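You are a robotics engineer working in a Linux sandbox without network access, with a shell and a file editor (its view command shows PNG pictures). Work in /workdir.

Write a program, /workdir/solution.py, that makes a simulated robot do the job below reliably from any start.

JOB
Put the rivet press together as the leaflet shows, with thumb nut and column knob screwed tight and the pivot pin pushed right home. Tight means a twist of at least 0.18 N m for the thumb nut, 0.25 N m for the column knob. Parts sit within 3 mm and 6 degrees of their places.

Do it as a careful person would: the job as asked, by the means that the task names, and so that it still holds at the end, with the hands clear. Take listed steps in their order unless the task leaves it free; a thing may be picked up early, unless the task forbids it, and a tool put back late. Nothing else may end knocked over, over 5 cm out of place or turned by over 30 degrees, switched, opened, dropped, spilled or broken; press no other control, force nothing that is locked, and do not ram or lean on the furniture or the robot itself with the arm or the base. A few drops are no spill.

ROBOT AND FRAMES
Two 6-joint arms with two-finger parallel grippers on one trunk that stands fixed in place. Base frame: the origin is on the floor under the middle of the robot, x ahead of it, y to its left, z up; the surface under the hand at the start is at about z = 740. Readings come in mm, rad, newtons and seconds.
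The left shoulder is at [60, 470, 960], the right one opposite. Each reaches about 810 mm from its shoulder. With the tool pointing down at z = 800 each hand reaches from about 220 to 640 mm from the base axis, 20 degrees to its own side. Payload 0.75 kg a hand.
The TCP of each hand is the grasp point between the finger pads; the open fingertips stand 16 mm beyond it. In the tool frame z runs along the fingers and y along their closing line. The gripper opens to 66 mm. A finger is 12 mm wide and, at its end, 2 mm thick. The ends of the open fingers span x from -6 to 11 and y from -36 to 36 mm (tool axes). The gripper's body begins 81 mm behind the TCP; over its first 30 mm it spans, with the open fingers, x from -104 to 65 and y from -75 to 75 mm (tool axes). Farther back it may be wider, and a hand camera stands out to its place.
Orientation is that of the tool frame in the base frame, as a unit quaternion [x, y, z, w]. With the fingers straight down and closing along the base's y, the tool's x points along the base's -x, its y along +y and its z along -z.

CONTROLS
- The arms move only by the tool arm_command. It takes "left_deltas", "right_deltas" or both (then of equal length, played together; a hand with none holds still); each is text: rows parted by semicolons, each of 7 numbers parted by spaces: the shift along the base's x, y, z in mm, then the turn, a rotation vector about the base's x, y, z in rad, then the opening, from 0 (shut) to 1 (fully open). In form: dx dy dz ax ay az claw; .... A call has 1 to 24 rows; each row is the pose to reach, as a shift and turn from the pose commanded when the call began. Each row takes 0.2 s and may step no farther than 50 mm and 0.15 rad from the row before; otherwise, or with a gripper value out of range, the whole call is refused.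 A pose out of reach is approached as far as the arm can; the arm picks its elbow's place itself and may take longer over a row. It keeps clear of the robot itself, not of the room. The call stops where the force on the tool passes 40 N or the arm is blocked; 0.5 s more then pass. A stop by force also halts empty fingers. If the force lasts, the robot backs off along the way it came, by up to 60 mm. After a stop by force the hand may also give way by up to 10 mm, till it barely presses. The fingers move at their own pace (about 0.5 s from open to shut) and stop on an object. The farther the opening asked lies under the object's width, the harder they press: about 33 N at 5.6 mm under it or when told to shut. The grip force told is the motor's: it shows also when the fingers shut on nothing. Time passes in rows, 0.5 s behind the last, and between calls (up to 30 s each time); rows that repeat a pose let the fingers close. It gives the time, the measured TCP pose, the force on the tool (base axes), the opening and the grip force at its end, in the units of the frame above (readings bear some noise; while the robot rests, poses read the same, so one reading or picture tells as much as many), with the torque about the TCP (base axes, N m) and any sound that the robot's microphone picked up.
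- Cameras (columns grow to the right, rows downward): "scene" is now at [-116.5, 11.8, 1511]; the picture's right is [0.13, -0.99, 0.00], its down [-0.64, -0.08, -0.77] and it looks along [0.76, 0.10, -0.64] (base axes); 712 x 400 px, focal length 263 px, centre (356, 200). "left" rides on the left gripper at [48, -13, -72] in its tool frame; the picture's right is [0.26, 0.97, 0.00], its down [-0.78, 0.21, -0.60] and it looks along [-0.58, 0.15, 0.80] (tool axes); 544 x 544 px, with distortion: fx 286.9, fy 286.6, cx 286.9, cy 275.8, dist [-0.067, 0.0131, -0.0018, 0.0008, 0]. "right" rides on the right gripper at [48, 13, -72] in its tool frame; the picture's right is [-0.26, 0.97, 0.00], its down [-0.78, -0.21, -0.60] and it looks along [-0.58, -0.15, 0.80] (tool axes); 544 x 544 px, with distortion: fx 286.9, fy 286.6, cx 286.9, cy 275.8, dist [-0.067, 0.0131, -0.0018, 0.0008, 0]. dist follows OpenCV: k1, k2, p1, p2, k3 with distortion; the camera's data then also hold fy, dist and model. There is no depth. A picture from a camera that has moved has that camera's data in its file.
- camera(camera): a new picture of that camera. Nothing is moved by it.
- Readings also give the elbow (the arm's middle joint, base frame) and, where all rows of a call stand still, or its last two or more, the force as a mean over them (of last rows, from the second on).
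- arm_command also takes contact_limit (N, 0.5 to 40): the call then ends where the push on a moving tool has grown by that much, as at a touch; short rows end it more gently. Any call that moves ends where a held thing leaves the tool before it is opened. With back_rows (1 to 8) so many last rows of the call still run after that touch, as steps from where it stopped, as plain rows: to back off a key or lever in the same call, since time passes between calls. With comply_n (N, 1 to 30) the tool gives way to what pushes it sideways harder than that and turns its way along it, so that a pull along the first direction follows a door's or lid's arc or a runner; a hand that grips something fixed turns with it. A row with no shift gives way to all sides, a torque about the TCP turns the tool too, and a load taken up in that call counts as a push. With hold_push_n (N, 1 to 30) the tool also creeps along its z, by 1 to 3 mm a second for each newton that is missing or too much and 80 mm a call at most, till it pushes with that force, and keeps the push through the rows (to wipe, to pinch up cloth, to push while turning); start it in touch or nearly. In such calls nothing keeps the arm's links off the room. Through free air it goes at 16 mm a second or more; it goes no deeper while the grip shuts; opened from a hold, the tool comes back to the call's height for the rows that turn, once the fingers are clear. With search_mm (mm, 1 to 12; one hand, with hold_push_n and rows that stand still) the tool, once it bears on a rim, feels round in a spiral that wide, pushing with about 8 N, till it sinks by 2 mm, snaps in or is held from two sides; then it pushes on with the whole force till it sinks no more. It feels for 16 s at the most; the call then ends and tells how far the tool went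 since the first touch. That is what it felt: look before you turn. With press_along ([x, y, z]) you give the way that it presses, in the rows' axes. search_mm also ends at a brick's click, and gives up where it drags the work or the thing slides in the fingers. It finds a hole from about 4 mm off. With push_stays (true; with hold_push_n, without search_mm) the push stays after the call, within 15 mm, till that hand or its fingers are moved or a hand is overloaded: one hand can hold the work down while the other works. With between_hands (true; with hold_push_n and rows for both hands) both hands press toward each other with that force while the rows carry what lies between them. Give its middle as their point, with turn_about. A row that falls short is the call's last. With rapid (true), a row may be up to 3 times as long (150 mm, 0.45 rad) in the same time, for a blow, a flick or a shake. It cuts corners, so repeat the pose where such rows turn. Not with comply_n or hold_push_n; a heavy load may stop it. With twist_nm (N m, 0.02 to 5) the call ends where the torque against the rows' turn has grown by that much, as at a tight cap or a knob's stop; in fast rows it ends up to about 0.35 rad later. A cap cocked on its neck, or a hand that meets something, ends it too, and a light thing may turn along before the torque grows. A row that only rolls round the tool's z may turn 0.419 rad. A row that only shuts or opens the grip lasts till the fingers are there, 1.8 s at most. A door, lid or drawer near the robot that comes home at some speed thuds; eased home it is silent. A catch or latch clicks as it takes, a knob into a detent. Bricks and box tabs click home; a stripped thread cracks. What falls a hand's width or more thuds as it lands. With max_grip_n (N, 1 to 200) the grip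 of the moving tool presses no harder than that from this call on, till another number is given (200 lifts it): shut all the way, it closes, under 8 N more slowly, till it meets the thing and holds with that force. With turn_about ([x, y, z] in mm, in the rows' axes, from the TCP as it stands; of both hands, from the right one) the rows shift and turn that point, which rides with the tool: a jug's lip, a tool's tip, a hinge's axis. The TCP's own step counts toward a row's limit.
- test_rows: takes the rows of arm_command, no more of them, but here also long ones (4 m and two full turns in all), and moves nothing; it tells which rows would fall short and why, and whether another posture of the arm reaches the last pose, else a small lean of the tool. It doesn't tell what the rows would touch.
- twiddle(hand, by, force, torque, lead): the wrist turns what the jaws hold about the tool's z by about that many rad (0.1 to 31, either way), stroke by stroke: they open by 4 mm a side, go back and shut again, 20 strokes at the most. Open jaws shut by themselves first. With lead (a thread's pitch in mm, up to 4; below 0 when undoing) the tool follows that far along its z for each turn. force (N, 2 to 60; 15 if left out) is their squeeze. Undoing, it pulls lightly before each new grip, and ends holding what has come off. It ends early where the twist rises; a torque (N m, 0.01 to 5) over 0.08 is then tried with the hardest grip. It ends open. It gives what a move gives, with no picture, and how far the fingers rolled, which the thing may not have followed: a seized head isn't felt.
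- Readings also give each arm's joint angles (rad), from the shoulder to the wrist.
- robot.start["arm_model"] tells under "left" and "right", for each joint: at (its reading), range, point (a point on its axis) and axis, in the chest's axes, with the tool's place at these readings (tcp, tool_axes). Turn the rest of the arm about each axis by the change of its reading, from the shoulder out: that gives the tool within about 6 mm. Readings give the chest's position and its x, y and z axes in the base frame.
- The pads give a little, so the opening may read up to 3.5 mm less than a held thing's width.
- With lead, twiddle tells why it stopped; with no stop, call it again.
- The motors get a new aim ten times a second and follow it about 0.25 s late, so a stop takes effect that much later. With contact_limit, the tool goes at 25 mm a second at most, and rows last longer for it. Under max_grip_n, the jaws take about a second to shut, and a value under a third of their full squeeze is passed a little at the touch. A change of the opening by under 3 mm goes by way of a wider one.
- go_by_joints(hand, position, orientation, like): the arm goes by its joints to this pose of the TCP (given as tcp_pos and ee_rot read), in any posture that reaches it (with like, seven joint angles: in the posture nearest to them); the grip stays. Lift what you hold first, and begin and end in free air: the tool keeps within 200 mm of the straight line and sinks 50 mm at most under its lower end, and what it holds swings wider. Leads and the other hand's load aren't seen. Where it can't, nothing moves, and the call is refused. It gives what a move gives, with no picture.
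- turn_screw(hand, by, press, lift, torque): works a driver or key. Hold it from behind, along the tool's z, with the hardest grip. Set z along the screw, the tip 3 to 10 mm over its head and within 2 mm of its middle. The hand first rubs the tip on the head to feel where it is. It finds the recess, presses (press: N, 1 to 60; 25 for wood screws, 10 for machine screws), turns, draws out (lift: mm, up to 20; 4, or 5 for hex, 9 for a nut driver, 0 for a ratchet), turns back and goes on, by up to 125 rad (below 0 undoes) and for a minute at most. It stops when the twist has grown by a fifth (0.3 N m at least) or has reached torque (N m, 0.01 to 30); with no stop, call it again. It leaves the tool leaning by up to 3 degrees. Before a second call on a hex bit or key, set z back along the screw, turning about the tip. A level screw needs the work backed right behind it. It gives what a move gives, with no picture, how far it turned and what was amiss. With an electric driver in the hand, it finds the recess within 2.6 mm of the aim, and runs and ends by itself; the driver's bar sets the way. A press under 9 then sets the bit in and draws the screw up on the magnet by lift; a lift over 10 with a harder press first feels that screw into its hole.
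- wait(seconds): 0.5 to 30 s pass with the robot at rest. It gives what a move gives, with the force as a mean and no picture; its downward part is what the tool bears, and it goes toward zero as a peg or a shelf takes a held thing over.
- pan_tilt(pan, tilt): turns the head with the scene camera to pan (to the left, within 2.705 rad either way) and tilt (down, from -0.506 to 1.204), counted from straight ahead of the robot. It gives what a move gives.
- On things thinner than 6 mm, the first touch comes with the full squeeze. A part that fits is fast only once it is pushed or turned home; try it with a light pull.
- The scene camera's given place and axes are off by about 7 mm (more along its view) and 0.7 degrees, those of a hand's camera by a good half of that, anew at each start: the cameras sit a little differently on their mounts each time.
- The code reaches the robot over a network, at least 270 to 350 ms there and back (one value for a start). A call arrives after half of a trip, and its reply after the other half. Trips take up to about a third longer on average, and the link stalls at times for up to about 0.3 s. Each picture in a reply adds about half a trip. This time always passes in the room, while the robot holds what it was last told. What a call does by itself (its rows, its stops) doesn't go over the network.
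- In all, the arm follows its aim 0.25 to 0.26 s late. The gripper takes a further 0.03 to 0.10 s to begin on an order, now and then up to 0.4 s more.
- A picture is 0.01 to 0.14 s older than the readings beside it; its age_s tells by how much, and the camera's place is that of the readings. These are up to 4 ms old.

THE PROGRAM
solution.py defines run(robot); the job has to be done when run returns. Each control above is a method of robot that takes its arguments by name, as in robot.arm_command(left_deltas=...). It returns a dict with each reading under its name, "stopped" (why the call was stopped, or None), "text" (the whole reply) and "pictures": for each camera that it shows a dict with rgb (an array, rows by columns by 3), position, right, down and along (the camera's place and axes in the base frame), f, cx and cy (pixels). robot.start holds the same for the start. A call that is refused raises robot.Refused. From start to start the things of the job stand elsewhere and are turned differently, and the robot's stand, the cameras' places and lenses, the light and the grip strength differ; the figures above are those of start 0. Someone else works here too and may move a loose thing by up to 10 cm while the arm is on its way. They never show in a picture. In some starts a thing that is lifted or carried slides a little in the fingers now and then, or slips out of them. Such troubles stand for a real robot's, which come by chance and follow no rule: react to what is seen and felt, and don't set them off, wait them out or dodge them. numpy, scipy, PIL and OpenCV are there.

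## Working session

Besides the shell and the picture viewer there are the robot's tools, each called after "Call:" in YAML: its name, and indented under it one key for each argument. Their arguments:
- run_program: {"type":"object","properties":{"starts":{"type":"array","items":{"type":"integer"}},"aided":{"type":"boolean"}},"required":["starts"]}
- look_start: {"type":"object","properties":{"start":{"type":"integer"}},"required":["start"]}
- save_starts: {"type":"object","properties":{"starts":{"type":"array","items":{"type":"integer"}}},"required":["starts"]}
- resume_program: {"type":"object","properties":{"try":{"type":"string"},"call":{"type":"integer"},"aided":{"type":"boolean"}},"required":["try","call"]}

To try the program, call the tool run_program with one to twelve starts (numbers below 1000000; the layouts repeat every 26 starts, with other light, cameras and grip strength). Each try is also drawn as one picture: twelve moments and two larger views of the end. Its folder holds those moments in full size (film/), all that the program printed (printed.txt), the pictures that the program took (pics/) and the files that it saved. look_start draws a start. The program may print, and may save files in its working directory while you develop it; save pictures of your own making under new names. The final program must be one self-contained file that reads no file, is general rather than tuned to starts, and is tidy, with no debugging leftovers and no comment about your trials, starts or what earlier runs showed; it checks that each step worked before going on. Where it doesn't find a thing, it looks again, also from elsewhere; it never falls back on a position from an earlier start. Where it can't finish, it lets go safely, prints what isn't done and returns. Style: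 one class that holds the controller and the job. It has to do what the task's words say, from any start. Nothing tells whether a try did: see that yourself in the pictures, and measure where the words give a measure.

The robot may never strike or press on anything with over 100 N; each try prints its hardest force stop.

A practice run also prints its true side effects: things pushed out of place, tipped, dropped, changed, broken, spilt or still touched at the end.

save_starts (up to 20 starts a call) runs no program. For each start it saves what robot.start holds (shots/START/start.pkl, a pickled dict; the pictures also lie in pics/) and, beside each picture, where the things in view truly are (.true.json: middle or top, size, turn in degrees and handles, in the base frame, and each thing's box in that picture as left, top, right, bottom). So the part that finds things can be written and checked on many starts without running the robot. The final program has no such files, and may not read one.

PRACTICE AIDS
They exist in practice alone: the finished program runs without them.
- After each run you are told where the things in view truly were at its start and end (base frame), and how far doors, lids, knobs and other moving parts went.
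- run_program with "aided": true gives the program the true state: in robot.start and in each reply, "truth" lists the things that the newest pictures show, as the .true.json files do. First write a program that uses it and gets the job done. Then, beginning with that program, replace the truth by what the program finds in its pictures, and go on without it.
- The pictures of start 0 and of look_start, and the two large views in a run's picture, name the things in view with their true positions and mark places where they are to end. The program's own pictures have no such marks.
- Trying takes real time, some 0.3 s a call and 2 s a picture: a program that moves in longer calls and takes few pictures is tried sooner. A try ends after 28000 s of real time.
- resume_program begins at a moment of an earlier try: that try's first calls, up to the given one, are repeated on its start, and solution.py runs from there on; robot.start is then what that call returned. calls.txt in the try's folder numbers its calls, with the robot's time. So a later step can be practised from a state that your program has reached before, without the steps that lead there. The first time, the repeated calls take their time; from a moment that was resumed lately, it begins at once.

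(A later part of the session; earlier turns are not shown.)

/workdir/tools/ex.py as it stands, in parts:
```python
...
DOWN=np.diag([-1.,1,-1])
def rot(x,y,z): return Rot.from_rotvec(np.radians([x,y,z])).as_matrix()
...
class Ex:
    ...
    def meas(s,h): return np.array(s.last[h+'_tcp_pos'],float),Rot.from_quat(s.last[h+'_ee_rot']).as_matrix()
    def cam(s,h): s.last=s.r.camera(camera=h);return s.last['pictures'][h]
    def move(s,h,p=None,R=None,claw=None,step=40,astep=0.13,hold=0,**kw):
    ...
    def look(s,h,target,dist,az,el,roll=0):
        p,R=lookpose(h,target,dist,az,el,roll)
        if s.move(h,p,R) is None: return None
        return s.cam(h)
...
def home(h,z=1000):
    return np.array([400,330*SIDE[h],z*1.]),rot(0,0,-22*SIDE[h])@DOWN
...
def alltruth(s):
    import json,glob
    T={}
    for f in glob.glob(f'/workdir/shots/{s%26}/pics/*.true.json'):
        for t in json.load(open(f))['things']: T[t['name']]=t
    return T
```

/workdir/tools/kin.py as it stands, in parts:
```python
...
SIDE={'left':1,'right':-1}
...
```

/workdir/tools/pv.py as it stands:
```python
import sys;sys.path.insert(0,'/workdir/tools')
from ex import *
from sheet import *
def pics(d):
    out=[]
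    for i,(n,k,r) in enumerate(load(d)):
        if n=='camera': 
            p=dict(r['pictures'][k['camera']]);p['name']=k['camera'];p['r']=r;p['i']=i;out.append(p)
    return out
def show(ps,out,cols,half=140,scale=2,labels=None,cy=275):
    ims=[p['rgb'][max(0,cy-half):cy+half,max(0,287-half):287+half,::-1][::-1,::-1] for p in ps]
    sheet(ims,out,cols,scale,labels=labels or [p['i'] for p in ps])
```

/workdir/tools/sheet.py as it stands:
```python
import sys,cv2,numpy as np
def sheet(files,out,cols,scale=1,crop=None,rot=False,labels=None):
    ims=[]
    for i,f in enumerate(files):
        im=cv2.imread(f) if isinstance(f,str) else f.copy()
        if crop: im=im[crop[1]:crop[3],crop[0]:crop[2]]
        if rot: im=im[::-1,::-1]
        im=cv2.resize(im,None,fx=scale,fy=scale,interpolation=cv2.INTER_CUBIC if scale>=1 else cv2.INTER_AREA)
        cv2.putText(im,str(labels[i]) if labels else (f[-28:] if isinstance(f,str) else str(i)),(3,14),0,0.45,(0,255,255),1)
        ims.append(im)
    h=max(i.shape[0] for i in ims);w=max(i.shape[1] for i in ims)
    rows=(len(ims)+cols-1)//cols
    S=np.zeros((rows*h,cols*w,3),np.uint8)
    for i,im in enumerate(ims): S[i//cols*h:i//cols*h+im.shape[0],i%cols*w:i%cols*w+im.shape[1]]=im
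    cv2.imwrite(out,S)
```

View /workdir/v/a.png

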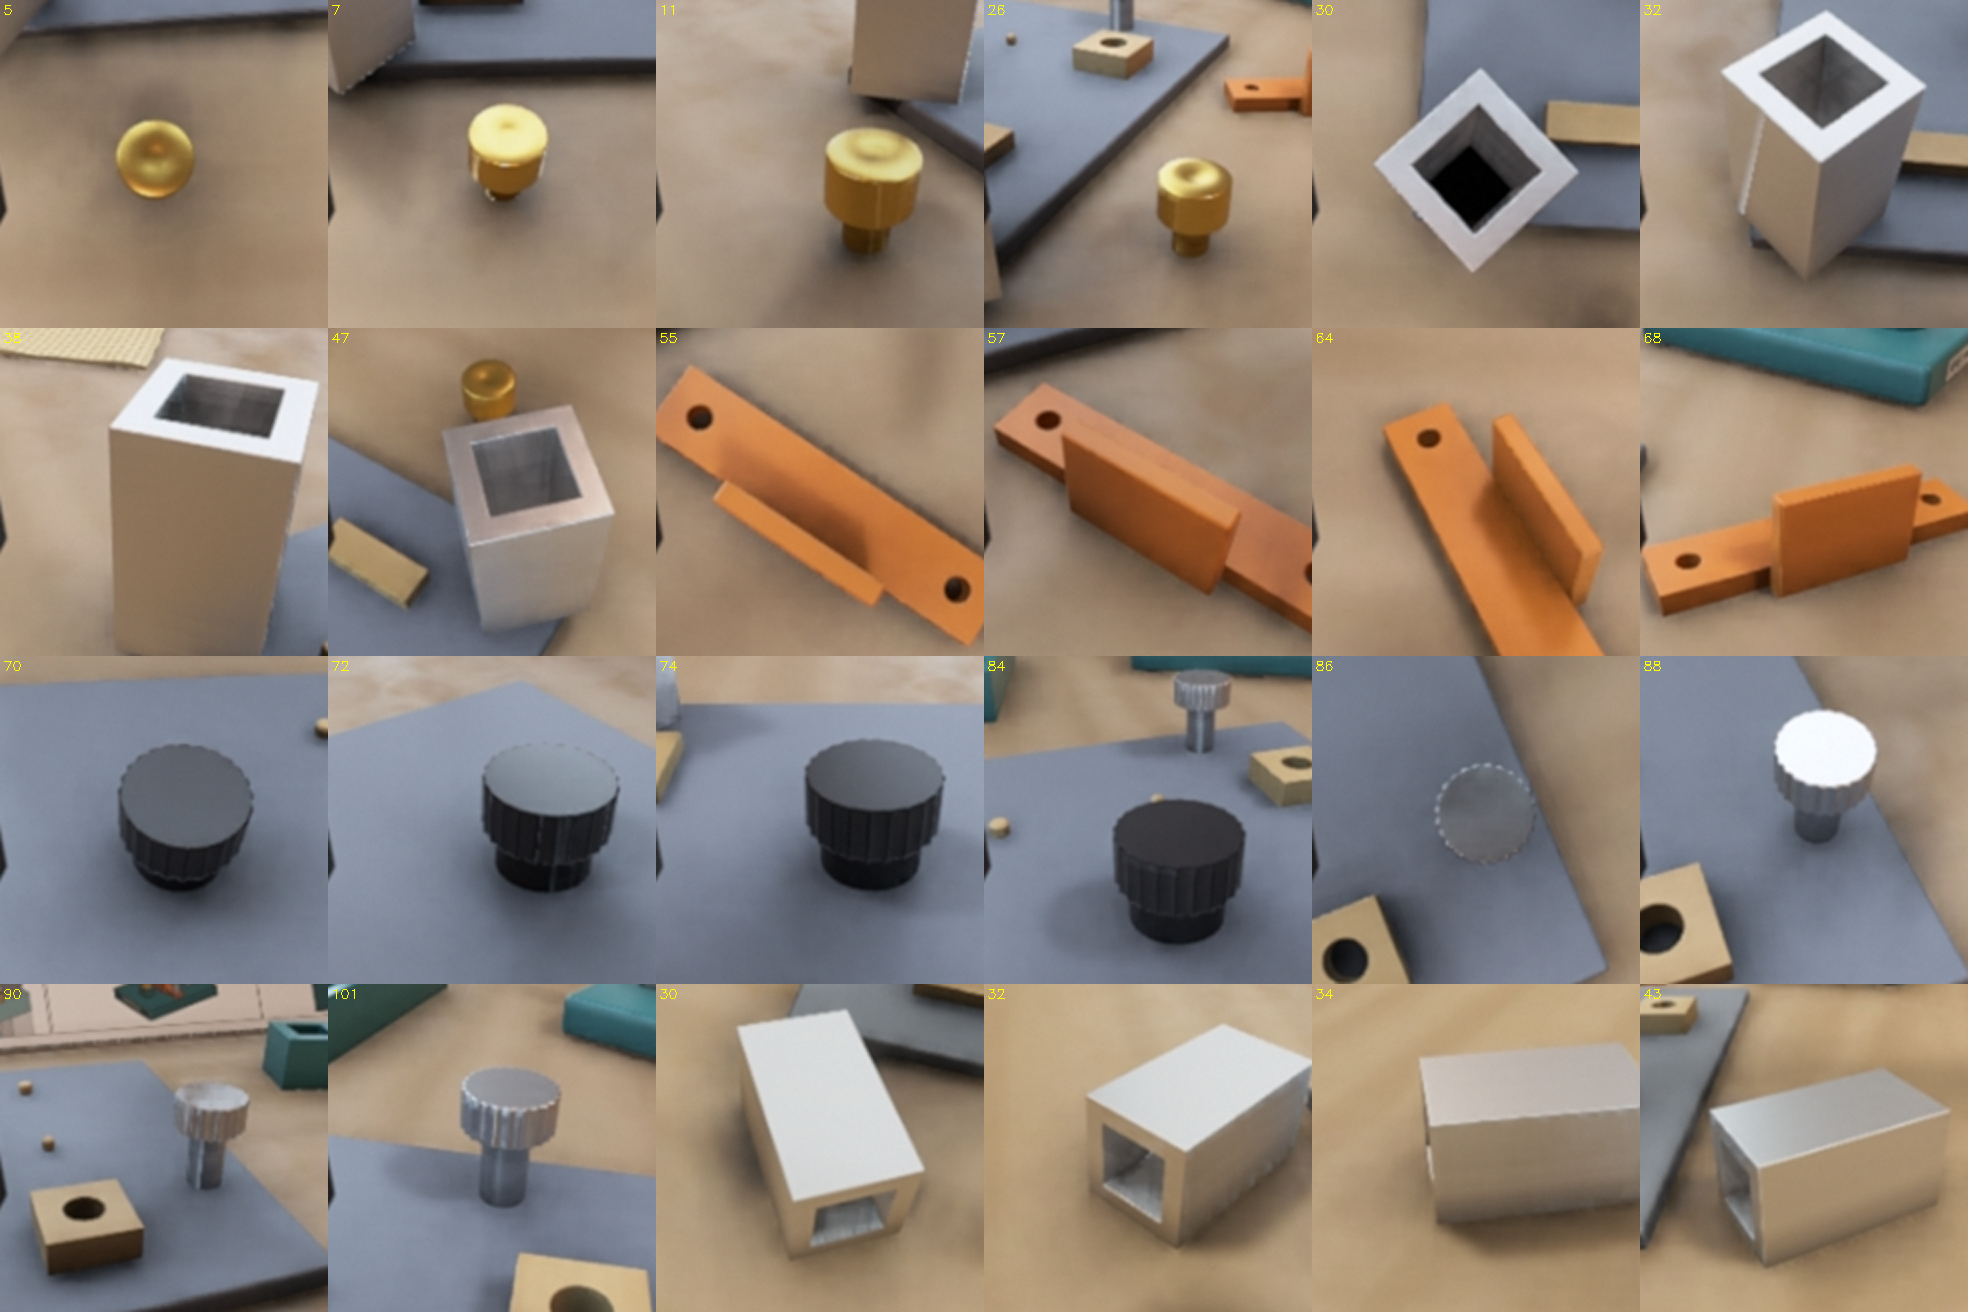

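View /workdir/v/b.png

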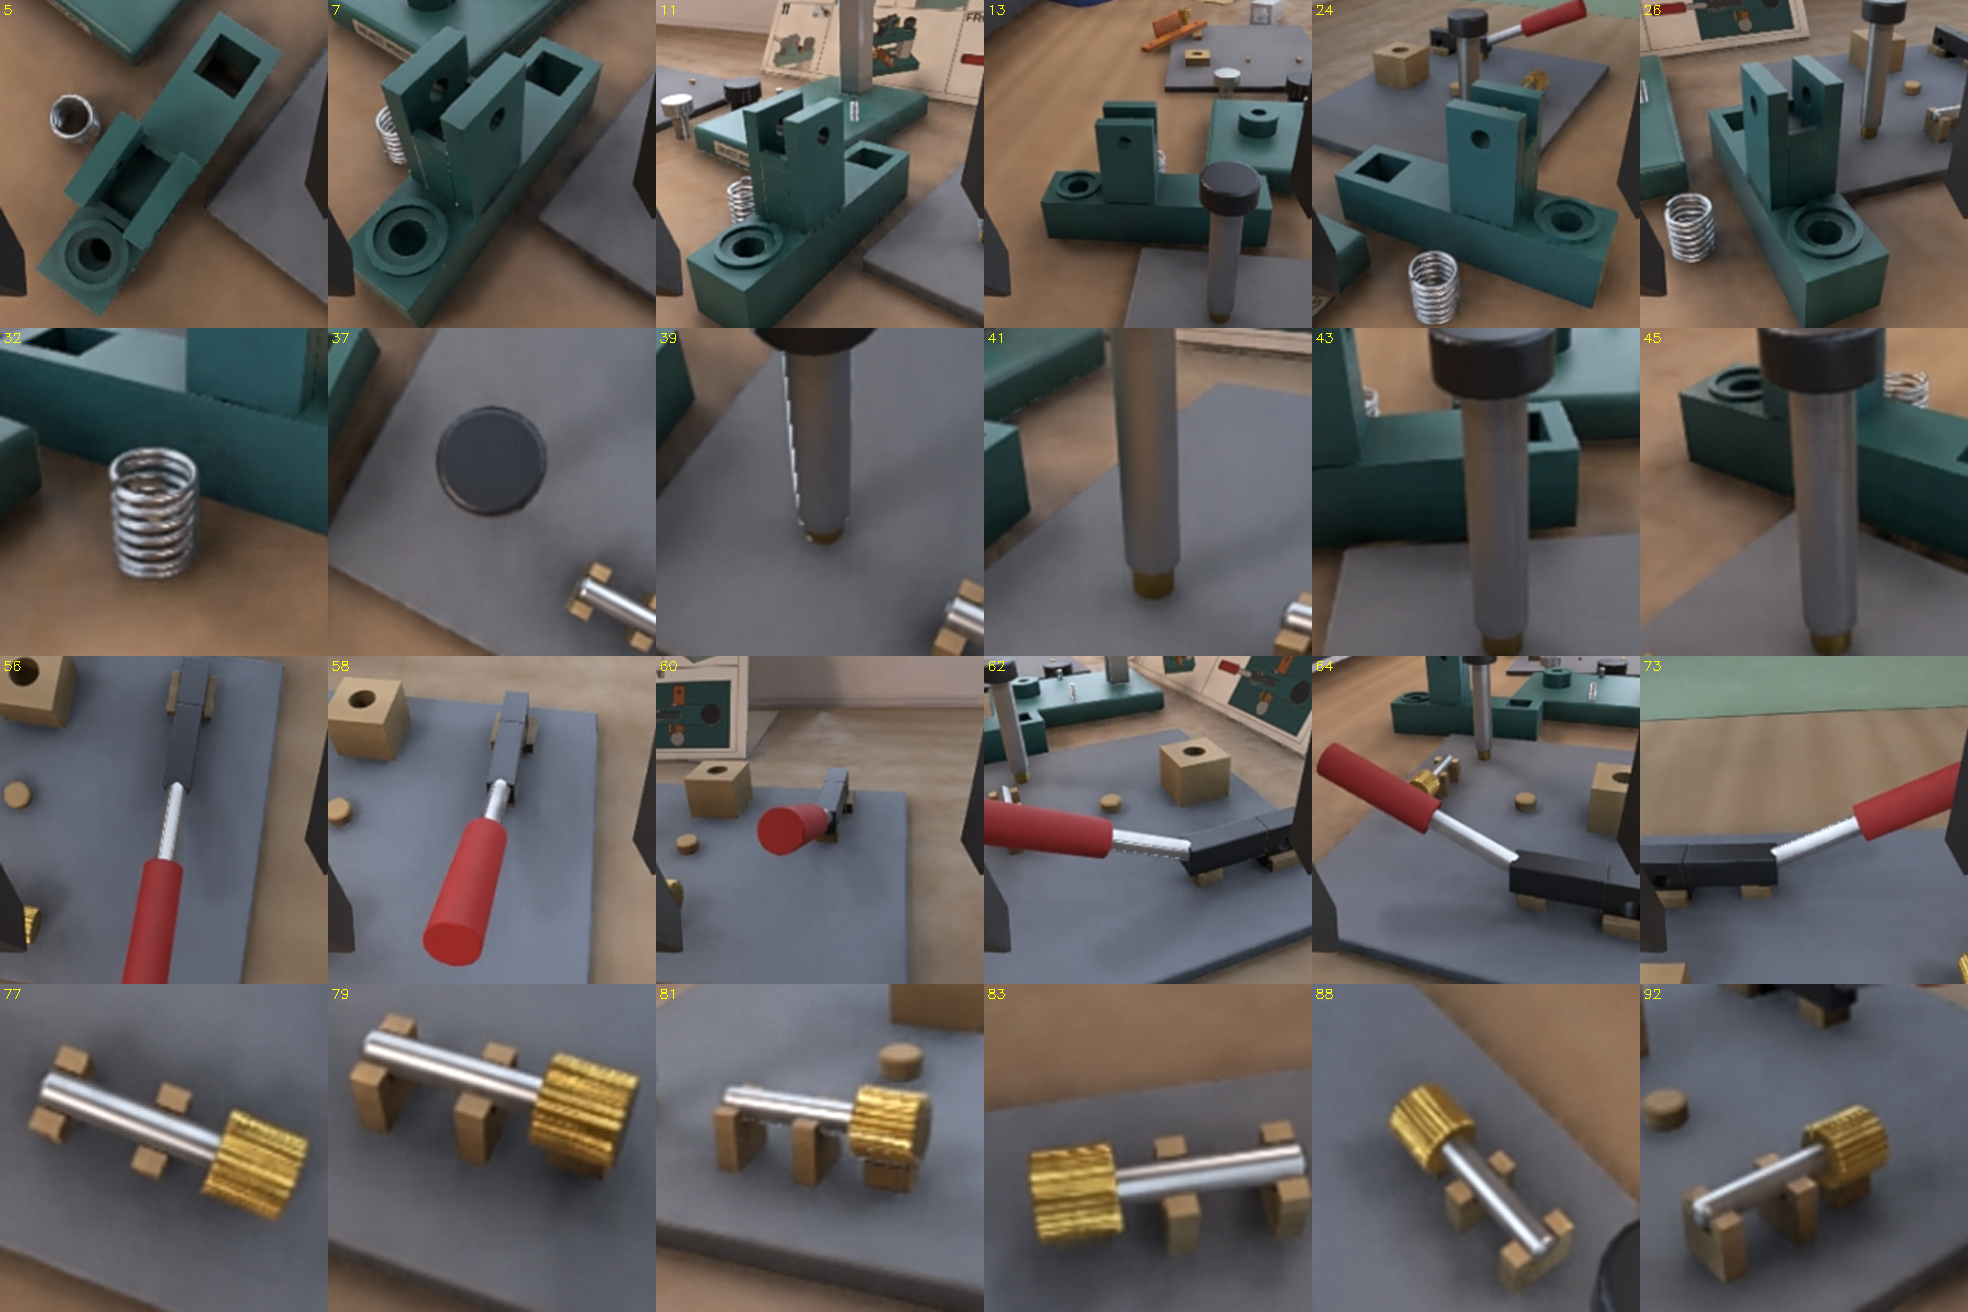

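```bash
mkdir -p /workdir/src; cd /workdir; cat > src/a_geom.py <<'E'
"""Assembles the rivet press with two soft arms, guided by the hand cameras.

Lengths are in mm and angles in rad. A pose is a 4 x 4 matrix in the base frame.
"""
from types import SimpleNamespace as Record

import cv2
import numpy as np
from scipy.spatial.transform import Rotation

EX, EY, EZ = np.eye(3)
DEG = np.pi / 180


# ---------------------------------------------------------------- poses

def turn(vector):
    return cv2.Rodrigues(np.asarray(vector, float))[0]


def turn_vector(matrix):
    return Rotation.from_matrix(matrix).as_rotvec()


def pose(position=(0, 0, 0), axes=None):
    T = np.eye(4)
    T[:3, 3] = position
    if axes is not None:
        T[:3, :3] = axes
    return T


def inverse(T):
    return pose(-T[:3, :3].T @ T[:3, 3], T[:3, :3].T)


def apply(T, points):
    return np.asarray(points, float) @ T[:3, :3].T + T[:3, 3]


def shifted(T, shift):
    return pose(T[:3, 3] + shift, T[:3, :3])


def nudged(T, step):
    """T shifted by step[:3] and turned about its own origin by step[3:], both in base axes."""
    return pose(T[:3, 3] + step[:3], turn(step[3:]) @ T[:3, :3])


def difference(A, B):
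    """The step that nudges B onto A."""
    return np.r_[A[:3, 3] - B[:3, 3], turn_vector(A[:3, :3] @ B[:3, :3].T)]


def unit(v):
    v = np.asarray(v, float)
    return v / np.maximum(np.linalg.norm(v, axis=-1, keepdims=True), 1e-12)


def norm(v):
    return float(np.linalg.norm(v))


def cross(a, b):
    return a[..., [1, 2, 0]] * b[..., [2, 0, 1]] - a[..., [2, 0, 1]] * b[..., [1, 2, 0]]


def angle_between(a, b):
    return float(np.arccos(np.clip(unit(a) @ unit(b), -1, 1)))


def aligning(a, b):
    """The least rotation that takes direction a to direction b."""
    axis = cross(unit(a), unit(b))
    if norm(axis) < 1e-9:
        axis = cross(unit(a), EX if abs(unit(a)[0]) < 0.9 else EY)
    return turn(unit(axis) * angle_between(a, b))


# ---------------------------------------------------------------- shapes

def box(xs, ys, zs, paint=None, bevel=0.0):
    """A block between the given bounds; without paint it is a hole."""
    low, high = np.array([xs, ys, zs], float).T
    return Record(round=False, T=pose((low + high) / 2), half=(high - low) / 2, paint=paint, bevel=bevel)


def rod(start, end, diameter, paint=None, bevel=0.0):
    """A cylinder between two points; without paint it is a bore."""
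    start, end = np.array(start, float), np.array(end, float)
    half = np.array([diameter, diameter, norm(end - start)]) / 2
    return Record(round=True, T=pose((start + end) / 2, aligning(EZ, end - start)), half=half, paint=paint,
                  bevel=bevel)


def post(x, y, zs, diameter, paint=None, bevel=0.0):
    return rod((x, y, zs[0]), (x, y, zs[1]), diameter, paint, bevel)


def piece_distance(piece, points):
    """Signed distance of points from one piece."""
    d = np.abs((points - piece.T[:3, 3]) @ piece.T[:3, :3])
    if piece.round:
        d = np.stack([np.hypot(d[:, 0], d[:, 1]) - piece.half[0], d[:, 2] - piece.half[2]], 1)
    else:
        d = d - piece.half
    return np.sqrt((np.maximum(d, 0) ** 2).sum(1)) + np.minimum(d.max(1), 0)


def filled(pieces, points):
    solid = np.any([piece_distance(p, points) < 0 for p in pieces if p.paint], 0)
    for p in pieces:
        if not p.paint:
            solid &= piece_distance(p, points) > 0
    return solid


def piece_edges(piece, step):
    """Rows of (point, normal of one face, normal of the other) along the edges of a piece."""
    rows = []
    if piece.round:
        a = np.linspace(0, 2 * np.pi, max(14, int(2 * np.pi * piece.half[0] / step)), endpoint=False)
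        out = np.stack([np.cos(a), np.sin(a), 0 * a], 1)
        for up in (EZ, -EZ):
            rows.append(np.stack([(out + up) * piece.half, out, up + 0 * out], 1))
    else:
        for k in range(3):
            n = max(2, int(2 * piece.half[k] / step))
            along = np.outer((np.arange(n) + 0.5) / n * 2 - 1, np.eye(3)[k])
            for one in np.outer((1, -1), np.eye(3)[k - 1]):
                for other in np.outer((1, -1), np.eye(3)[k - 2]):
                    rows.append(np.stack([(along + one + other) * piece.half, one + 0 * along,
                                          other + 0 * along], 1))
    rows = np.vstack(rows) @ piece.T[:3, :3].T
    rows[:, 0] += piece.T[:3, 3]
    return rows


def shape(step, *pieces):
    """A body made of pieces, with points every step mm along its true edges."""
    rows = [piece_edges(p, min(step, 0.5 * p.half.max())) for p in pieces]
    owner = np.concatenate([np.full(len(r), i) for i, r in enumerate(rows)])
    point, one, other = np.vstack(rows).transpose(1, 0, 2)
    around = sum(filled(pieces, point + 0.2 * (a * one + b * other)).astype(int) for a in (1, -1) for b in (1, -1))
    keep = around % 2 == 1
    bevel = np.array([p.bevel for p in pieces])[owner] * (around == 1)
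    low, high = point.min(0), point.max(0)
    return Record(pieces=pieces, step=step, point=point[keep], one=one[keep], other=other[keep],
                  bevel=bevel[keep], owner=owner[keep], convex=around[keep] == 1,
                  middle=(low + high) / 2, radius=norm(high - low) / 2)


def ray_span(piece, eye, rays):
    """Where rays from eye enter and leave a piece, in units of their length."""
    o = (eye - piece.T[:3, 3]) @ piece.T[:3, :3]
    d = rays @ piece.T[:3, :3]
    d = np.where(np.abs(d) < 1e-9, 1e-9, d)
    a, b = (-piece.half - o) / d, (piece.half - o) / d
    near, far = np.minimum(a, b), np.maximum(a, b)
    if not piece.round:
        return near.max(1), far.min(1)
    flat = d[:, 0] ** 2 + d[:, 1] ** 2
    mid = -(d[:, :2] @ o[:2]) / flat
    square = mid ** 2 - (o[:2] @ o[:2] - piece.half[0] ** 2) / flat
    root = np.where(square > 0, np.sqrt(np.abs(square)), -1.0)
    return np.maximum(near[:, 2], mid - root), np.minimum(far[:, 2], mid + root)


def first_hit(body, eye, rays):
    """How far along each ray the body is met (inf if not), and which piece is met."""
    holes = [ray_span(p, eye, rays) for p in body.pieces if not p.paint]
    depth, owner = np.full(len(rays), np.inf), np.full(len(rays), -1)
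    for i, p in enumerate(body.pieces):
        if p.paint:
            near, far = ray_span(p, eye, rays)
            for a, b in holes:
                near = np.where((a <= near + 1e-4) & (b > near), b, near)
            hit = (near < far - 1e-4) & (near > 0) & (near < depth)
            depth[hit], owner[hit] = near[hit], i
    return depth, owner


def outline(body, eye):
    """Edge points of a body that an eye in its frame sees: points, tangents, outward normals, pieces, rim flags."""
    view = unit(eye - body.point)
    a, b = (view * body.one).sum(1), (view * body.other).sum(1)
    rim = (a * b < 0) & body.convex
    out = unit(np.where(rim[:, None], np.abs(b)[:, None] * body.one + np.abs(a)[:, None] * body.other,
                        body.one + body.other))
    keep = ~body.convex | (np.maximum(a, b) > 0)
    points = body.point + body.bevel[:, None] * (out - body.one - body.other)
    rows = [(body.point[keep], points[keep], cross(body.one, body.other)[keep], out[keep], body.owner[keep],
             rim[keep])]
    for i, p in enumerate(body.pieces):
        o = (eye - p.T[:3, 3]) @ p.T[:3, :3]
        if p.round and p.paint and np.hypot(o[0], o[1]) > p.half[0]:
            n = max(3, int(2 * p.half[2] / min(body.step, 2.5)))
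            along = np.outer(((np.arange(n) + 0.5) / n * 2 - 1) * (p.half[2] - p.bevel), EZ)
            for side in (1, -1):
                a = np.arctan2(o[1], o[0]) + side * np.arccos(p.half[0] / np.hypot(o[0], o[1]))
                out = np.array([np.cos(a), np.sin(a), 0])
                points = apply(p.T, along + p.half[0] * out)
                rows.append((points, points, np.tile(p.T[:3, 2], (n, 1)), np.tile(p.T[:3, :3] @ out, (n, 1)),
                             np.full(n, i), np.ones(n, bool)))
    sharp, *columns = [np.concatenate(c) for c in zip(*rows)]
    rays = sharp - eye
    seen = first_hit(body, eye, rays)[0] > 1 - 2.0 / np.linalg.norm(rays, axis=1)
    return [c[seen] for c in columns]
E
cat > tools/dims0.py <<'E'
from a_geom import *
SH={
'press foot':shape(5,box((-60,60),(-90,90),(0,18),'teal',2),box((-11,11),(46,68),(18,118),'steel',1),post(0,57,(118,130),8,'steel',1),
   post(0,-50,(18,30),32,'teal',.5),post(0,-50,(12,30),10.6),post(-40,-12,(18,28),6,'steel',1),post(40,-12,(18,34),6,'steel',1)),
'brass die':shape(2,post(0,0,(0,14),10,'brass',.5),post(0,0,(14,28),22,'brass',1)),
'edge guide':shape(3,box((-53,53),(-8,14),(0,8),'orange'),box((-22,22),(-14,-8),(0,32),'orange',.5),post(-40,3,(0,8),7),post(40,3,(0,8),7)),
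'column spacer':shape(3,box((-18,18),(-18,18),(0,64),'steel'),box((-11.6,11.6),(-11.6,11.6),(0,64))),
'press head':shape(4,box((-18,18),(-73,73),(0,28),'teal'),box((-11.6,11.6),(40,63),(0,28)),box((-18,-8),(-35,0),(28,87),'teal'),box((8,18),(-35,0),(28,87),'teal'),
   box((-8,8),(-35,0),(28,62),'teal'),post(0,-55,(28,31),30,'teal'),post(0,-55,(28,31),24),post(0,-55,(0,28),14),rod((-18,-15,73),(18,-15,73),8.5)),
'return spring':shape(2,post(0,0,(0,27),22,'steel',1),post(0,0,(0,27),17)),
'press ram':shape(2.5,post(0,0,(0,6),8,'brass'),post(0,0,(6,78),12,'steel',.5),post(0,0,(78,90),25,'black',1)),
'press lever':shape(3,box((-7,7),(12,82),(5,23),'black'),rod((0,14,17),(0,-24,37),10,'steel'),rod((0,-24,37),(0,-78,65),18,'red'),rod((-7,72,14),(7,72,14),8.5)),
'pivot pin':shape(2,post(0,0,(0,38),8,'steel',1),post(0,0,(38,54),18,'brass')),
'thumb nut':shape(2,post(0,0,(0,24),12,'steel'),post(0,0,(24,36),27,'steel')),
'column knob':shape(2.5,post(0,0,(0,12),26,'black'),post(0,0,(12,30),38,'black')),
'die board':shape(8,box((-125,125),(-100,100),(0,9),'board',1)),
'ram board':shape(8,box((-125,125),(-100,100),(0,9),'board',1)),
}
E
cat > tools/ba.py <<'E'
import sys;sys.path[:0]=['/workdir/tools','/workdir/src']
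from pv import *
from a_geom import *
from scipy.optimize import least_squares
def mkview(p):
    K=np.array([[p['f'],0,p['cx']],[0,p.get('fy',p['f']),p['cy']],[0,0,1.]])
    rgb=p['rgb']
    if 'dist' in p:
        m=cv2.initUndistortRectifyMap(K,np.array(p['dist']),None,K,rgb.shape[1::-1],cv2.CV_32FC1);rgb=cv2.remap(rgb,*m,cv2.INTER_CUBIC)
    U,_,V=np.linalg.svd(np.stack([p['right'],p['down'],p['along']],1))
    T=pose(p['position'],U@V)
    return Record(K=K,rgb=rgb,im=cv2.GaussianBlur(rgb.astype(np.float32),(0,0),0.7),T=T,T0=T.copy(),p=p,name=p.get('name'))
def proj(v,X,T=None):
    c=apply(inverse(v.T if T is None else T),X);return c[:,:2]/np.maximum(c[:,2:],1)*v.K[[0,1],[0,1]]+v.K[:2,2],c[:,2]
def projd(v,X,T):
    p=v.p;c=apply(inverse(T),X);c[:,2]=np.maximum(c[:,2],1)
    return cv2.projectPoints(c,np.zeros(3),np.zeros(3),v.K,np.array(p.get('dist',np.zeros(5)),float))[0][:,0]
def truepose(t,body):
    R=turn(EZ*t['yaw']*DEG)
    if t['tilt']>0: return None
    return pose(np.array([*t['centre'][:2],t['foot_top_z'][0]]),R)
def draw(v,things,scale=2,crop=None,col=(0,255,0)):
    im=cv2.resize(v.rgb[:,:,::-1],None,fx=scale,fy=scale,interpolation=cv2.INTER_CUBIC)
    for body,T in things:
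        P=outline(body,apply(inverse(T),v.T[:3,3]))[0];uv,z=proj(v,apply(T,P))
        for u in ((uv[z>10]+.5)*scale-.5).round().astype(int):
            if 0<=u[0]<im.shape[1]-1 and 0<=u[1]<im.shape[0]-1: im[u[1]:u[1]+1+(scale>2),u[0]:u[0]+1+(scale>2)]=col
    if crop is not None: im=im[int(max(0,crop[1])*scale):int(crop[3]*scale),int(max(0,crop[0])*scale):int(crop[2]*scale)]
    return im[::-1,::-1].copy()
def boxfit(v,things,truth):
    tt=[t for t in truth if t['name'] in things and 'box' in t and min(t['box'])>3 and max(t['box'])<540]
    def res(x):
        T=nudged(v.T0,x*[1,1,1,.01,.01,.01]);r=[x[:3]/8,x[3:]/8]
        for t in tt:
            b,P=things[t['name']];uv=projd(v,apply(P,b.point[::3]),T);r.append((np.r_[uv.min(0),uv.max(0)]-t['box'])/1.5)
        return np.concatenate(r)
    s=least_squares(res,np.zeros(6),loss='soft_l1');v.T=nudged(v.T0,s.x*[1,1,1,.01,.01,.01])
    return len(tt),s.x,np.median(abs(s.fun[6:]))*1.5 if tt else 0
E
cat > /tmp/t.py <<'E'
import sys;sys.path[:0]=['/workdir/tools','/workdir/src']
from ba import *
from dims0 import SH
T=alltruth(20);P=pics('runs/007_start20')
for p in P:
    for t in p['r']['truth']: T[t['name']]=t
things={n:(SH[n],truepose(t,SH[n])) for n,t in T.items() if n in SH and t['tilt']==0}
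V=[mkview(p) for p in P[1:]]
for v in V[:16]: 
    n,x,e=boxfit(v,things,v.p['r']['truth']);print(n,x[:3],x[3:]*.573,round(e,2))
sheet([draw(V[i],things.values(),2,(100,70,470,440)) for i in (0,2,3,7)],'v/a.png',2)
E
python3 /tmp/t.py
```

```text
0 [0. 0. 0.] [0. 0. 0.] 0
0 [0. 0. 0.] [0. 0. 0.] 0
0 [0. 0. 0.] [0. 0. 0.] 0
0 [0. 0. 0.] [0. 0. 0.] 0
0 [0. 0. 0.] [0. 0. 0.] 0
0 [0. 0. 0.] [0. 0. 0.] 0
0 [0. 0. 0.] [0. 0. 0.] 0
0 [0. 0. 0.] [0. 0. 0.] 0
0 [0. 0. 0.] [0. 0. 0.] 0
0 [0. 0. 0.] [0. 0. 0.] 0
0 [0. 0. 0.] [0. 0. 0.] 0
0 [0. 0. 0.] [0. 0. 0.] 0
0 [0. 0. 0.] [0. 0. 0.] 0
0 [0. 0. 0.] [0. 0. 0.] 0
0 [0. 0. 0.] [0. 0. 0.] 0
0 [0. 0. 0.] [0. 0. 0.] 0
```

View /workdir/v/a.png

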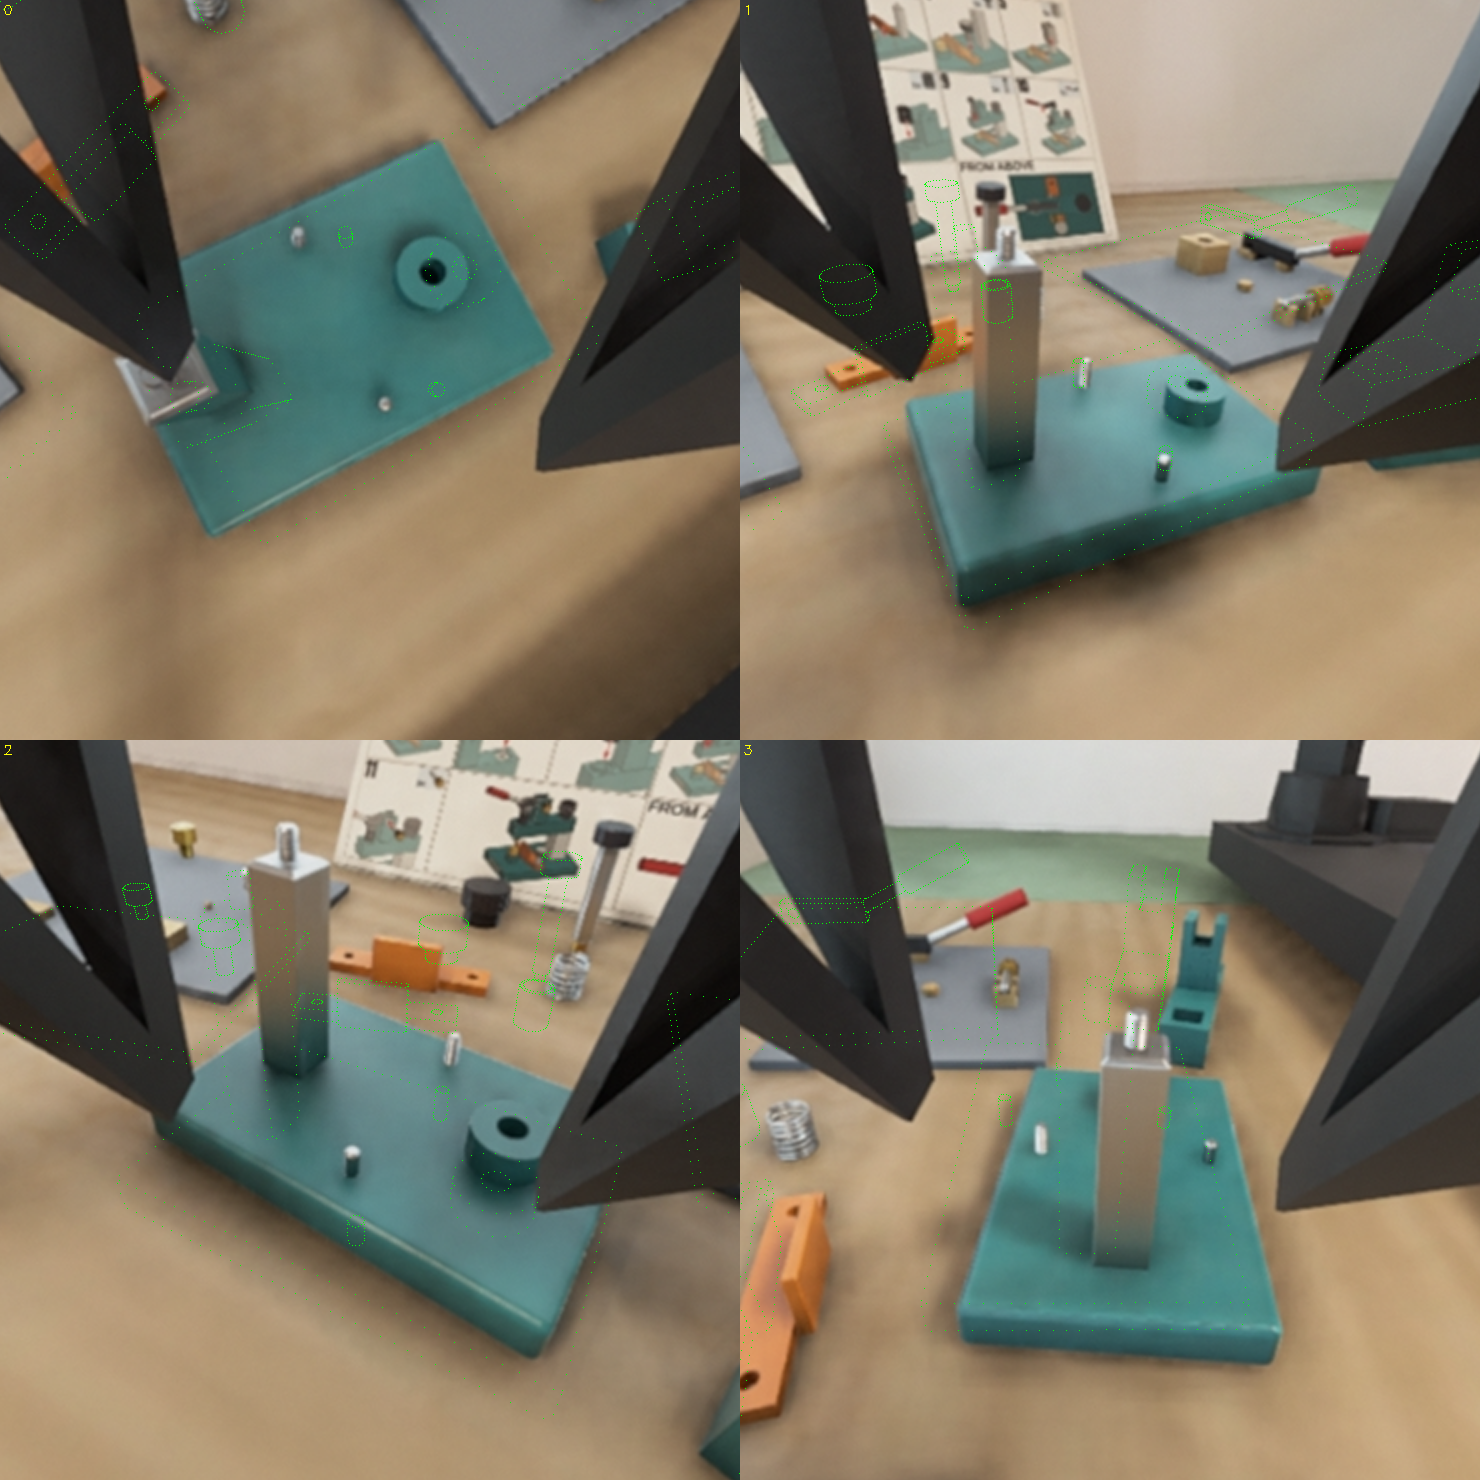

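```bash
cd /workdir; ls runs/007_start20/pics | head -12; python3 -c "
import sys;sys.path[:0]=['tools','src']
from ba import *
P=pics('runs/007_start20')
print(P[2]['r']['truth'][:2],P[2].keys(),len(P[2]['r']['truth']))
"
```

```text
000_left.json
000_left.png
000_right.json
000_right.png
000_scene.json
000_scene.png
003_scene.json
003_scene.png
005_left.json
005_left.png
007_left.json
007_left.png
[{'name': 'press foot', 'centre': [403.0, 186.0, 805.0], 'size': [120.0, 180.0, 130.0], 'yaw': -8.0, 'tilt': 0, 'foot_top_z': [740.0, 870.0]}, {'name': 'edge guide', 'centre': [548.0, 238.0, 756.0], 'size': [106.0, 28.0, 32.0], 'yaw': -80.0, 'tilt': 0, 'foot_top_z': [740.0, 772.0]}] dict_keys(['position', 'right', 'down', 'along', 'f', 'cx', 'cy', 'fy', 'dist', 'model', 'age_s', 'rgb', 'name', 'r', 'i']) 12
```

```bash
cd /workdir; cat > solution.py <<'E'
import sys,os
sys.path.insert(0,'/workdir/tools')
from ex import *
def run(robot):
    e=Ex(robot);out=open('out.txt','w')
    e.move('right',*home('right'));e.move('left',*home('left'))
    for h in SIDE:
        e.move(h,[400,470*SIDE[h],1050],rot(0,-55,0)@DOWN)
        for c in (1,.75,.5,.25,0):
            e.move(h,claw=c,hold=3);e.cam(h)
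        e.move(h,claw=1)
    # the right camera looks at the left gripper
    e.move('left',[350,100,1000],DOWN)
    e.look('right',[350,100,1050],270,75,20)
    e.move('left',R=rot(0,0,-105)@DOWN);e.cam('right')
    e.move('left',R=rot(0,0,-15)@DOWN);e.cam('right')
    e.move('left',R=rot(0,0,75)@DOWN);e.cam('right')
    e.move('left',claw=0.3,hold=3);e.cam('right')
    e.move('right',*home('right'))
    R=rot(0,0,-40)@DOWN;p=np.array([340,190,900.])
    e.move('left',p+[0,0,60],R,claw=1)
    e.move('left',p,R)
    for ax in np.eye(3):
        for k in list(range(0,13,2))+list(range(10,-13,-2))+list(range(-10,1,2)):
            r=e.move('left',p+ax*k,R);m,Rm=e.meas('left')
            print(ax*k,m-p,Rot.from_matrix(Rm@R.T).as_rotvec()*57.3,r['left_joint angles'],r['left_ft_force'],file=out)
            if k in (12,-12,0): e.cam('left')
    for a in (-60,-40,-20,0,-20,-40,-60,-80,-100,-60):
        e.move('left',p,rot(0,0,a)@DOWN);e.cam('left')
E
```

```text
(no output)
```

Call:
run_program:
  starts: [20]

```text
start 20: the program ran to its end; ended at 164 s after 150 calls; force stops 0; side effects: none; picture: runs/008_start20/film.png
truly, at the start (base frame, mm): press foot middle [403.0, 186.0, 805.0], turned -8.0 degrees; brass die middle [636.0, 491.0, 763.0], turned -97.0 degrees; edge guide middle [548.0, 238.0, 756.0], turned -80.0 degrees; column spacer middle [385.0, 537.0, 758.0], turned -144.0 degrees; press head middle [324.0, -19.0, 784.0], turned -19.0 degrees; return spring middle [579.0, 141.0, 753.0], turned -9.0 degrees; press ram middle [650.0, 143.0, 785.0], turned 76.0 degrees; press lever middle [543.0, -145.0, 785.0], turned -90.0 degrees; pivot pin middle [478.0, -59.0, 765.0], turned 156.0 degrees; thumb nut middle [561.0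, 359.0, 767.0], turned 45.0 degrees; column knob middle [663.0, 222.0, 755.0], turned 82.0 degrees; ram board middle [543.0, -70.0, 759.0], turned -90.0 degrees; die board middle [548.0, 453.0, 750.0], turned -85.0 degrees
truly, at the end (base frame, mm): press foot middle [403.0, 186.0, 805.0], turned -8.0 degrees; edge guide middle [548.0, 238.0, 756.0], turned -80.0 degrees; column spacer middle [385.0, 537.0, 758.0], turned -144.0 degrees; press head middle [324.0, -19.0, 784.0], turned -19.0 degrees; return spring middle [579.0, 141.0, 753.0], turned -9.0 degrees; press ram middle [650.0, 143.0, 785.0], turned 76.0 degrees; press lever middle [543.0, -145.0, 785.0], turned -90.0 degrees; pivot pin middle [478.0, -59.0, 765.0], turned 156.0 degrees; thumb nut middle [561.0, 359.0, 767.0], turned 45.0 degrees; ram board middle [543.0, -70.0, 759.0], turned -90.0 degrees; die board middle [548.0, 453.0, 750.0], turned -85.0 degrees
```

```bash
cd /workdir; cat runs/008_start20/out.txt | awk 'NR<=25 || NR>50' | tr -s ' '; python3 -c "
import sys;sys.path[:0]=['tools','src']
from ba import *
P=pics('runs/008_start20')
print([p['r'][p['name']+'_finger_gap'] for p in P[:10]])
sheet([P[i]['rgb'][:,:,::-1] for i in (0,2,4,5)]+[P[i]['rgb'][::-1,::-1,::-1] for i in (11,12,13,14)],'v/a.png',4,0.9)
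"
```

```text
[0. 0. 0.] [-0.8 -0.3 6.1] [-0.77 -0.45 0.27] [0.785, 0.222, 0.0, 1.81, 0.003, 1.094, 0.091] [1.8, -0.6, 1.0]
[2. 0. 0.] [-0.4 0.5 4.8] [-0.73 -0.34 0.23] [0.784, 0.225, 0.0, 1.812, 0.003, 1.094, 0.087] [-0.4, 0.9, 1.6]
[4. 0. 0.] [0.5 1.7 2.4] [-0.4 -0.1 0.38] [0.78, 0.23, 0.0, 1.812, 0.003, 1.094, 0.084] [-3.1, 2.0, 0.3]
[6. 0. 0.] [2. 2.8 2.2] [-0.4 -0.1 0.38] [0.775, 0.232, 0.0, 1.81, 0.003, 1.094, 0.079] [-2.8, 2.7, -1.1]
[8. 0. 0.] [3.5 3.2 1.2] [-0.25 -0.03 0.38] [0.771, 0.237, 0.0, 1.806, 0.003, 1.094, 0.075] [-3.3, 2.8, -0.1]
[10. 0. 0.] [6.1 2.5 0.9] [-0.4 -0.1 0.23] [0.768, 0.244, 0.0, 1.798, 0.003, 1.094, 0.072] [-3.3, 2.9, -0.9]
[12. 0. 0.] [7.6 2.2 1.5] [-0.4 -0.1 0.23] [0.766, 0.246, 0.0, 1.791, 0.005, 1.1, 0.068] [-3.4, 2.7, -0.9]
[10. 0. 0.] [7.9 2. 1.7] [-0.4 -0.1 0.23] [0.766, 0.248, 0.0, 1.789, 0.005, 1.1, 0.068] [-1.3, 2.2, -0.1]
[8. 0. 0.] [7.9 2. 1.7] [-0.4 -0.1 0.23] [0.766, 0.248, 0.0, 1.789, 0.005, 1.1, 0.068] [0.0, 1.1, 0.3]
[6. 0. 0.] [7.3 1.7 1.4] [-0.4 -0.1 0.23] [0.768, 0.248, 0.0, 1.791, 0.005, 1.1, 0.07] [1.8, -0.8, 2.0]
[4. 0. 0.] [5.6 1.1 0.7] [-0.22 0.08 0.23] [0.771, 0.248, 0.0, 1.794, 0.005, 1.1, 0.073] [2.6, -2.0, 1.4]
[2. 0. 0.] [ 3.2 1.2 -0.7] [-0.07 0.15 0.23] [0.775, 0.248, 0.0, 1.799, 0.005, 1.098, 0.079] [2.5, -1.6, 0.5]
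[0. 0. 0.] [ 0.7 1.3 -2.3] [0.16 0.43 0.23] [0.78, 0.248, 0.0, 1.805, 0.005, 1.098, 0.082] [2.6, -2.2, 0.4]
[-2. -0. -0.] [-2.6 2.4 -5.2] [0.38 0.71 0.12] [0.784, 0.246, 0.0, 1.817, 0.005, 1.093, 0.086] [4.2, -3.4, -0.6]
[-4. -0. -0.] [-4.4 2.6 -6.8] [0.42 0.82 0.12] [0.787, 0.246, 0.0, 1.824, 0.005, 1.089, 0.089] [2.2, -2.9, 0.8]
[-6. -0. -0.] [-6.2 2.6 -7.5] [0.68 0.85 0.23] [0.791, 0.244, 0.0, 1.827, 0.005, 1.089, 0.093] [3.9, -3.2, 0.7]
[-8. -0. -0.] [-8. 1.5 -7.3] [0.57 0.89 0.12] [0.796, 0.244, 0.0, 1.829, 0.005, 1.087, 0.096] [3.3, -3.6, 0.2]
[-10. -0. -0.] [-11.4 1.5 -7.2] [0.72 0.96 0.12] [0.801, 0.237, 0.0, 1.838, 0.005, 1.087, 0.101] [3.9, -3.0, -1.2]
[-12. -0. -0.] [-12.8 1.5 -6.5] [0.57 0.89 0.12] [0.805, 0.232, 0.0, 1.843, 0.005, 1.086, 0.105] [4.1, -4.2, -0.2]
[-10. -0. -0.] [-13.1 1.6 -6.6] [0.57 0.89 0.12] [0.805, 0.232, 0.0, 1.845, 0.005, 1.086, 0.105] [2.0, -1.2, -0.7]
[-8. -0. -0.] [-12.5 2.4 -6.3] [0.57 0.89 0.23] [0.801, 0.232, 0.0, 1.843, 0.005, 1.086, 0.103] [-1.3, 0.4, -0.7]
[-6. -0. -0.] [-10.6 3.1 -5.7] [0.53 0.78 0.12] [0.798, 0.232, 0.0, 1.841, 0.005, 1.086, 0.098] [-1.9, 2.2, -2.1]
[-4. -0. -0.] [-8.5 3.1 -4.6] [0.24 0.65 0.12] [0.792, 0.23, 0.0, 1.838, 0.005, 1.086, 0.094] [-1.9, 2.8, -1.1]
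[-2. -0. -0.] [-6.1 2.8 -3.3] [0.16 0.43 0.12] [0.789, 0.23, 0.0, 1.833, 0.005, 1.086, 0.091] [-2.4, 2.2, -1.9]
[0. 0. 0.] [-3.8 2.7 -1.7] [-0.07 0.15 0.23] [0.785, 0.23, 0.0, 1.826, 0.005, 1.087, 0.087] [-2.6, 2.8, -1.1]
[0. 0. 0.] [-2.7 0.5 -4.9] [0.24 0.65 0.23] [0.787, 0.248, 0.0, 1.813, 0.005, 1.093, 0.089] [2.6, -2.5, 0.4]
[0. 0. 2.] [-2.9 0.9 -5.3] [0.38 0.71 0.12] [0.787, 0.248, 0.0, 1.815, 0.005, 1.093, 0.089] [3.3, -3.4, -1.3]
[0. 0. 4.] [-3.2 2. -5.1] [0.46 0.93 0.23] [0.785, 0.248, 0.0, 1.815, 0.005, 1.098, 0.087] [1.2, -1.1, -1.5]
[0. 0. 6.] [-4.5 3. -4.8] [0.79 1.18 0.23] [0.785, 0.248, 0.0, 1.815, 0.005, 1.105, 0.087] [-0.4, -0.7, -3.1]
[0. 0. 8.] [-5. 3.5 -3.7] [0.98 1.35 0.23] [0.785, 0.244, 0.0, 1.813, 0.005, 1.112, 0.087] [-0.4, 0.7, -3.0]
[ 0. 0. 10.] [-5.2 3.9 -2.6] [0.98 1.35 0.23] [0.785, 0.243, 0.0, 1.812, 0.005, 1.117, 0.087] [0.4, 0.1, -3.1]
[ 0. 0. 12.] [-5.1 3.9 -0.6] [0.98 1.35 0.23] [0.785, 0.241, 0.0, 1.808, 0.005, 1.122, 0.087] [-0.7, 0.4, -2.7]
[ 0. 0. 10.] [-4.6 3.7 0.2] [0.94 1.24 0.23] [0.785, 0.239, 0.0, 1.806, 0.005, 1.122, 0.087] [0.1, -0.3, -1.5]
[0. 0. 8.] [-4.1 3.2 0.5] [0.79 1.18 0.23] [0.785, 0.239, 0.0, 1.806, 0.005, 1.121, 0.087] [1.5, -2.0, -1.2]
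[0. 0. 6.] [-3. 2. 0.6] [0.46 0.93 0.23] [0.784, 0.239, 0.0, 1.806, 0.005, 1.114, 0.087] [2.6, -2.6, 0.7]
[0. 0. 4.] [-2.1 1.2 0.6] [0.24 0.65 0.23] [0.784, 0.239, 0.0, 1.808, 0.005, 1.107, 0.087] [2.9, -1.4, -0.4]
[0. 0. 2.] [-1.9 1. 0.5] [0.2 0.54 0.23] [0.784, 0.239, 0.0, 1.808, 0.005, 1.105, 0.087] [1.3, -0.8, -0.5]
[0. 0. 0.] [-1.1 0.4 0. ] [-0.07 0.15 0.23] [0.784, 0.237, 0.0, 1.81, 0.005, 1.098, 0.087] [2.1, -1.5, 0.8]
[-0. -0. -2.] [-1.3 0.7 -0.7] [-0.18 0.19 0.23] [0.784, 0.237, 0.0, 1.812, 0.005, 1.093, 0.086] [2.2, -1.9, 0.9]
[-0. -0. -4.] [-0.6 -0.1 -0.6] [-0.36 0.01 0.23] [0.784, 0.237, 0.0, 1.813, 0.005, 1.087, 0.086] [1.9, -1.9, 0.9]
[-0. -0. -6.] [-0.8 0.6 -2.6] [-0.36 0.01 0.23] [0.784, 0.237, 0.0, 1.819, 0.005, 1.079, 0.086] [0.4, -2.1, 2.0]
[-0. -0. -8.] [-0.4 -0.2 -3.3] [-0.59 -0.27 0.23] [0.784, 0.239, 0.0, 1.822, 0.005, 1.07, 0.086] [1.1, -0.1, 1.7]
[ -0. -0. -10.] [-0.3 -0.3 -4.6] [-0.59 -0.27 0.23] [0.784, 0.241, 0.0, 1.822, 0.005, 1.066, 0.086] [0.4, -0.3, 1.8]
[ -0. -0. -12.] [ 0.1 -0.4 -5.9] [-0.59 -0.27 0.23] [0.784, 0.244, 0.0, 1.824, 0.005, 1.065, 0.086] [1.4, 0.0, 3.0]
[ -0. -0. -10.] [-0.2 -0.3 -6.6] [-0.59 -0.27 0.23] [0.784, 0.244, 0.0, 1.824, 0.005, 1.063, 0.086] [-1.2, 1.1, 0.5]
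[-0. -0. -8.] [-0.2 -0.2 -6.7] [-0.55 -0.17 0.23] [0.784, 0.246, 0.0, 1.824, 0.005, 1.063, 0.086] [0.3, 0.4, -0.5]
[-0. -0. -6.] [-1.3 1. -7. ] [-0.32 0.12 0.23] [0.784, 0.246, 0.0, 1.824, 0.005, 1.07, 0.086] [-1.5, -0.2, -1.3]
[-0. -0. -4.] [-2. 1.9 -6.7] [0.01 0.36 0.23] [0.784, 0.246, 0.0, 1.824, 0.005, 1.077, 0.086] [-0.7, 1.7, -1.2]
[-0. -0. -2.] [-2.8 2.2 -6.6] [0.2 0.54 0.23] [0.784, 0.246, 0.0, 1.824, 0.005, 1.082, 0.086] [-1.2, 0.6, -0.3]
[0. 0. 0.] [-3.4 3.2 -6.3] [0.42 0.82 0.23] [0.784, 0.246, 0.0, 1.822, 0.005, 1.089, 0.086] [-1.4, 0.0, -0.9]Traceback (most recent call last):
  File "<string>", line 5, in <module>
    print([p['r'][p['name']+'_finger_gap'] for p in P[:10]])
           ~~~~~~^^^^^^^^^^^^^^^^^^^^^^^^^
KeyError: 'left_finger_gap'
```

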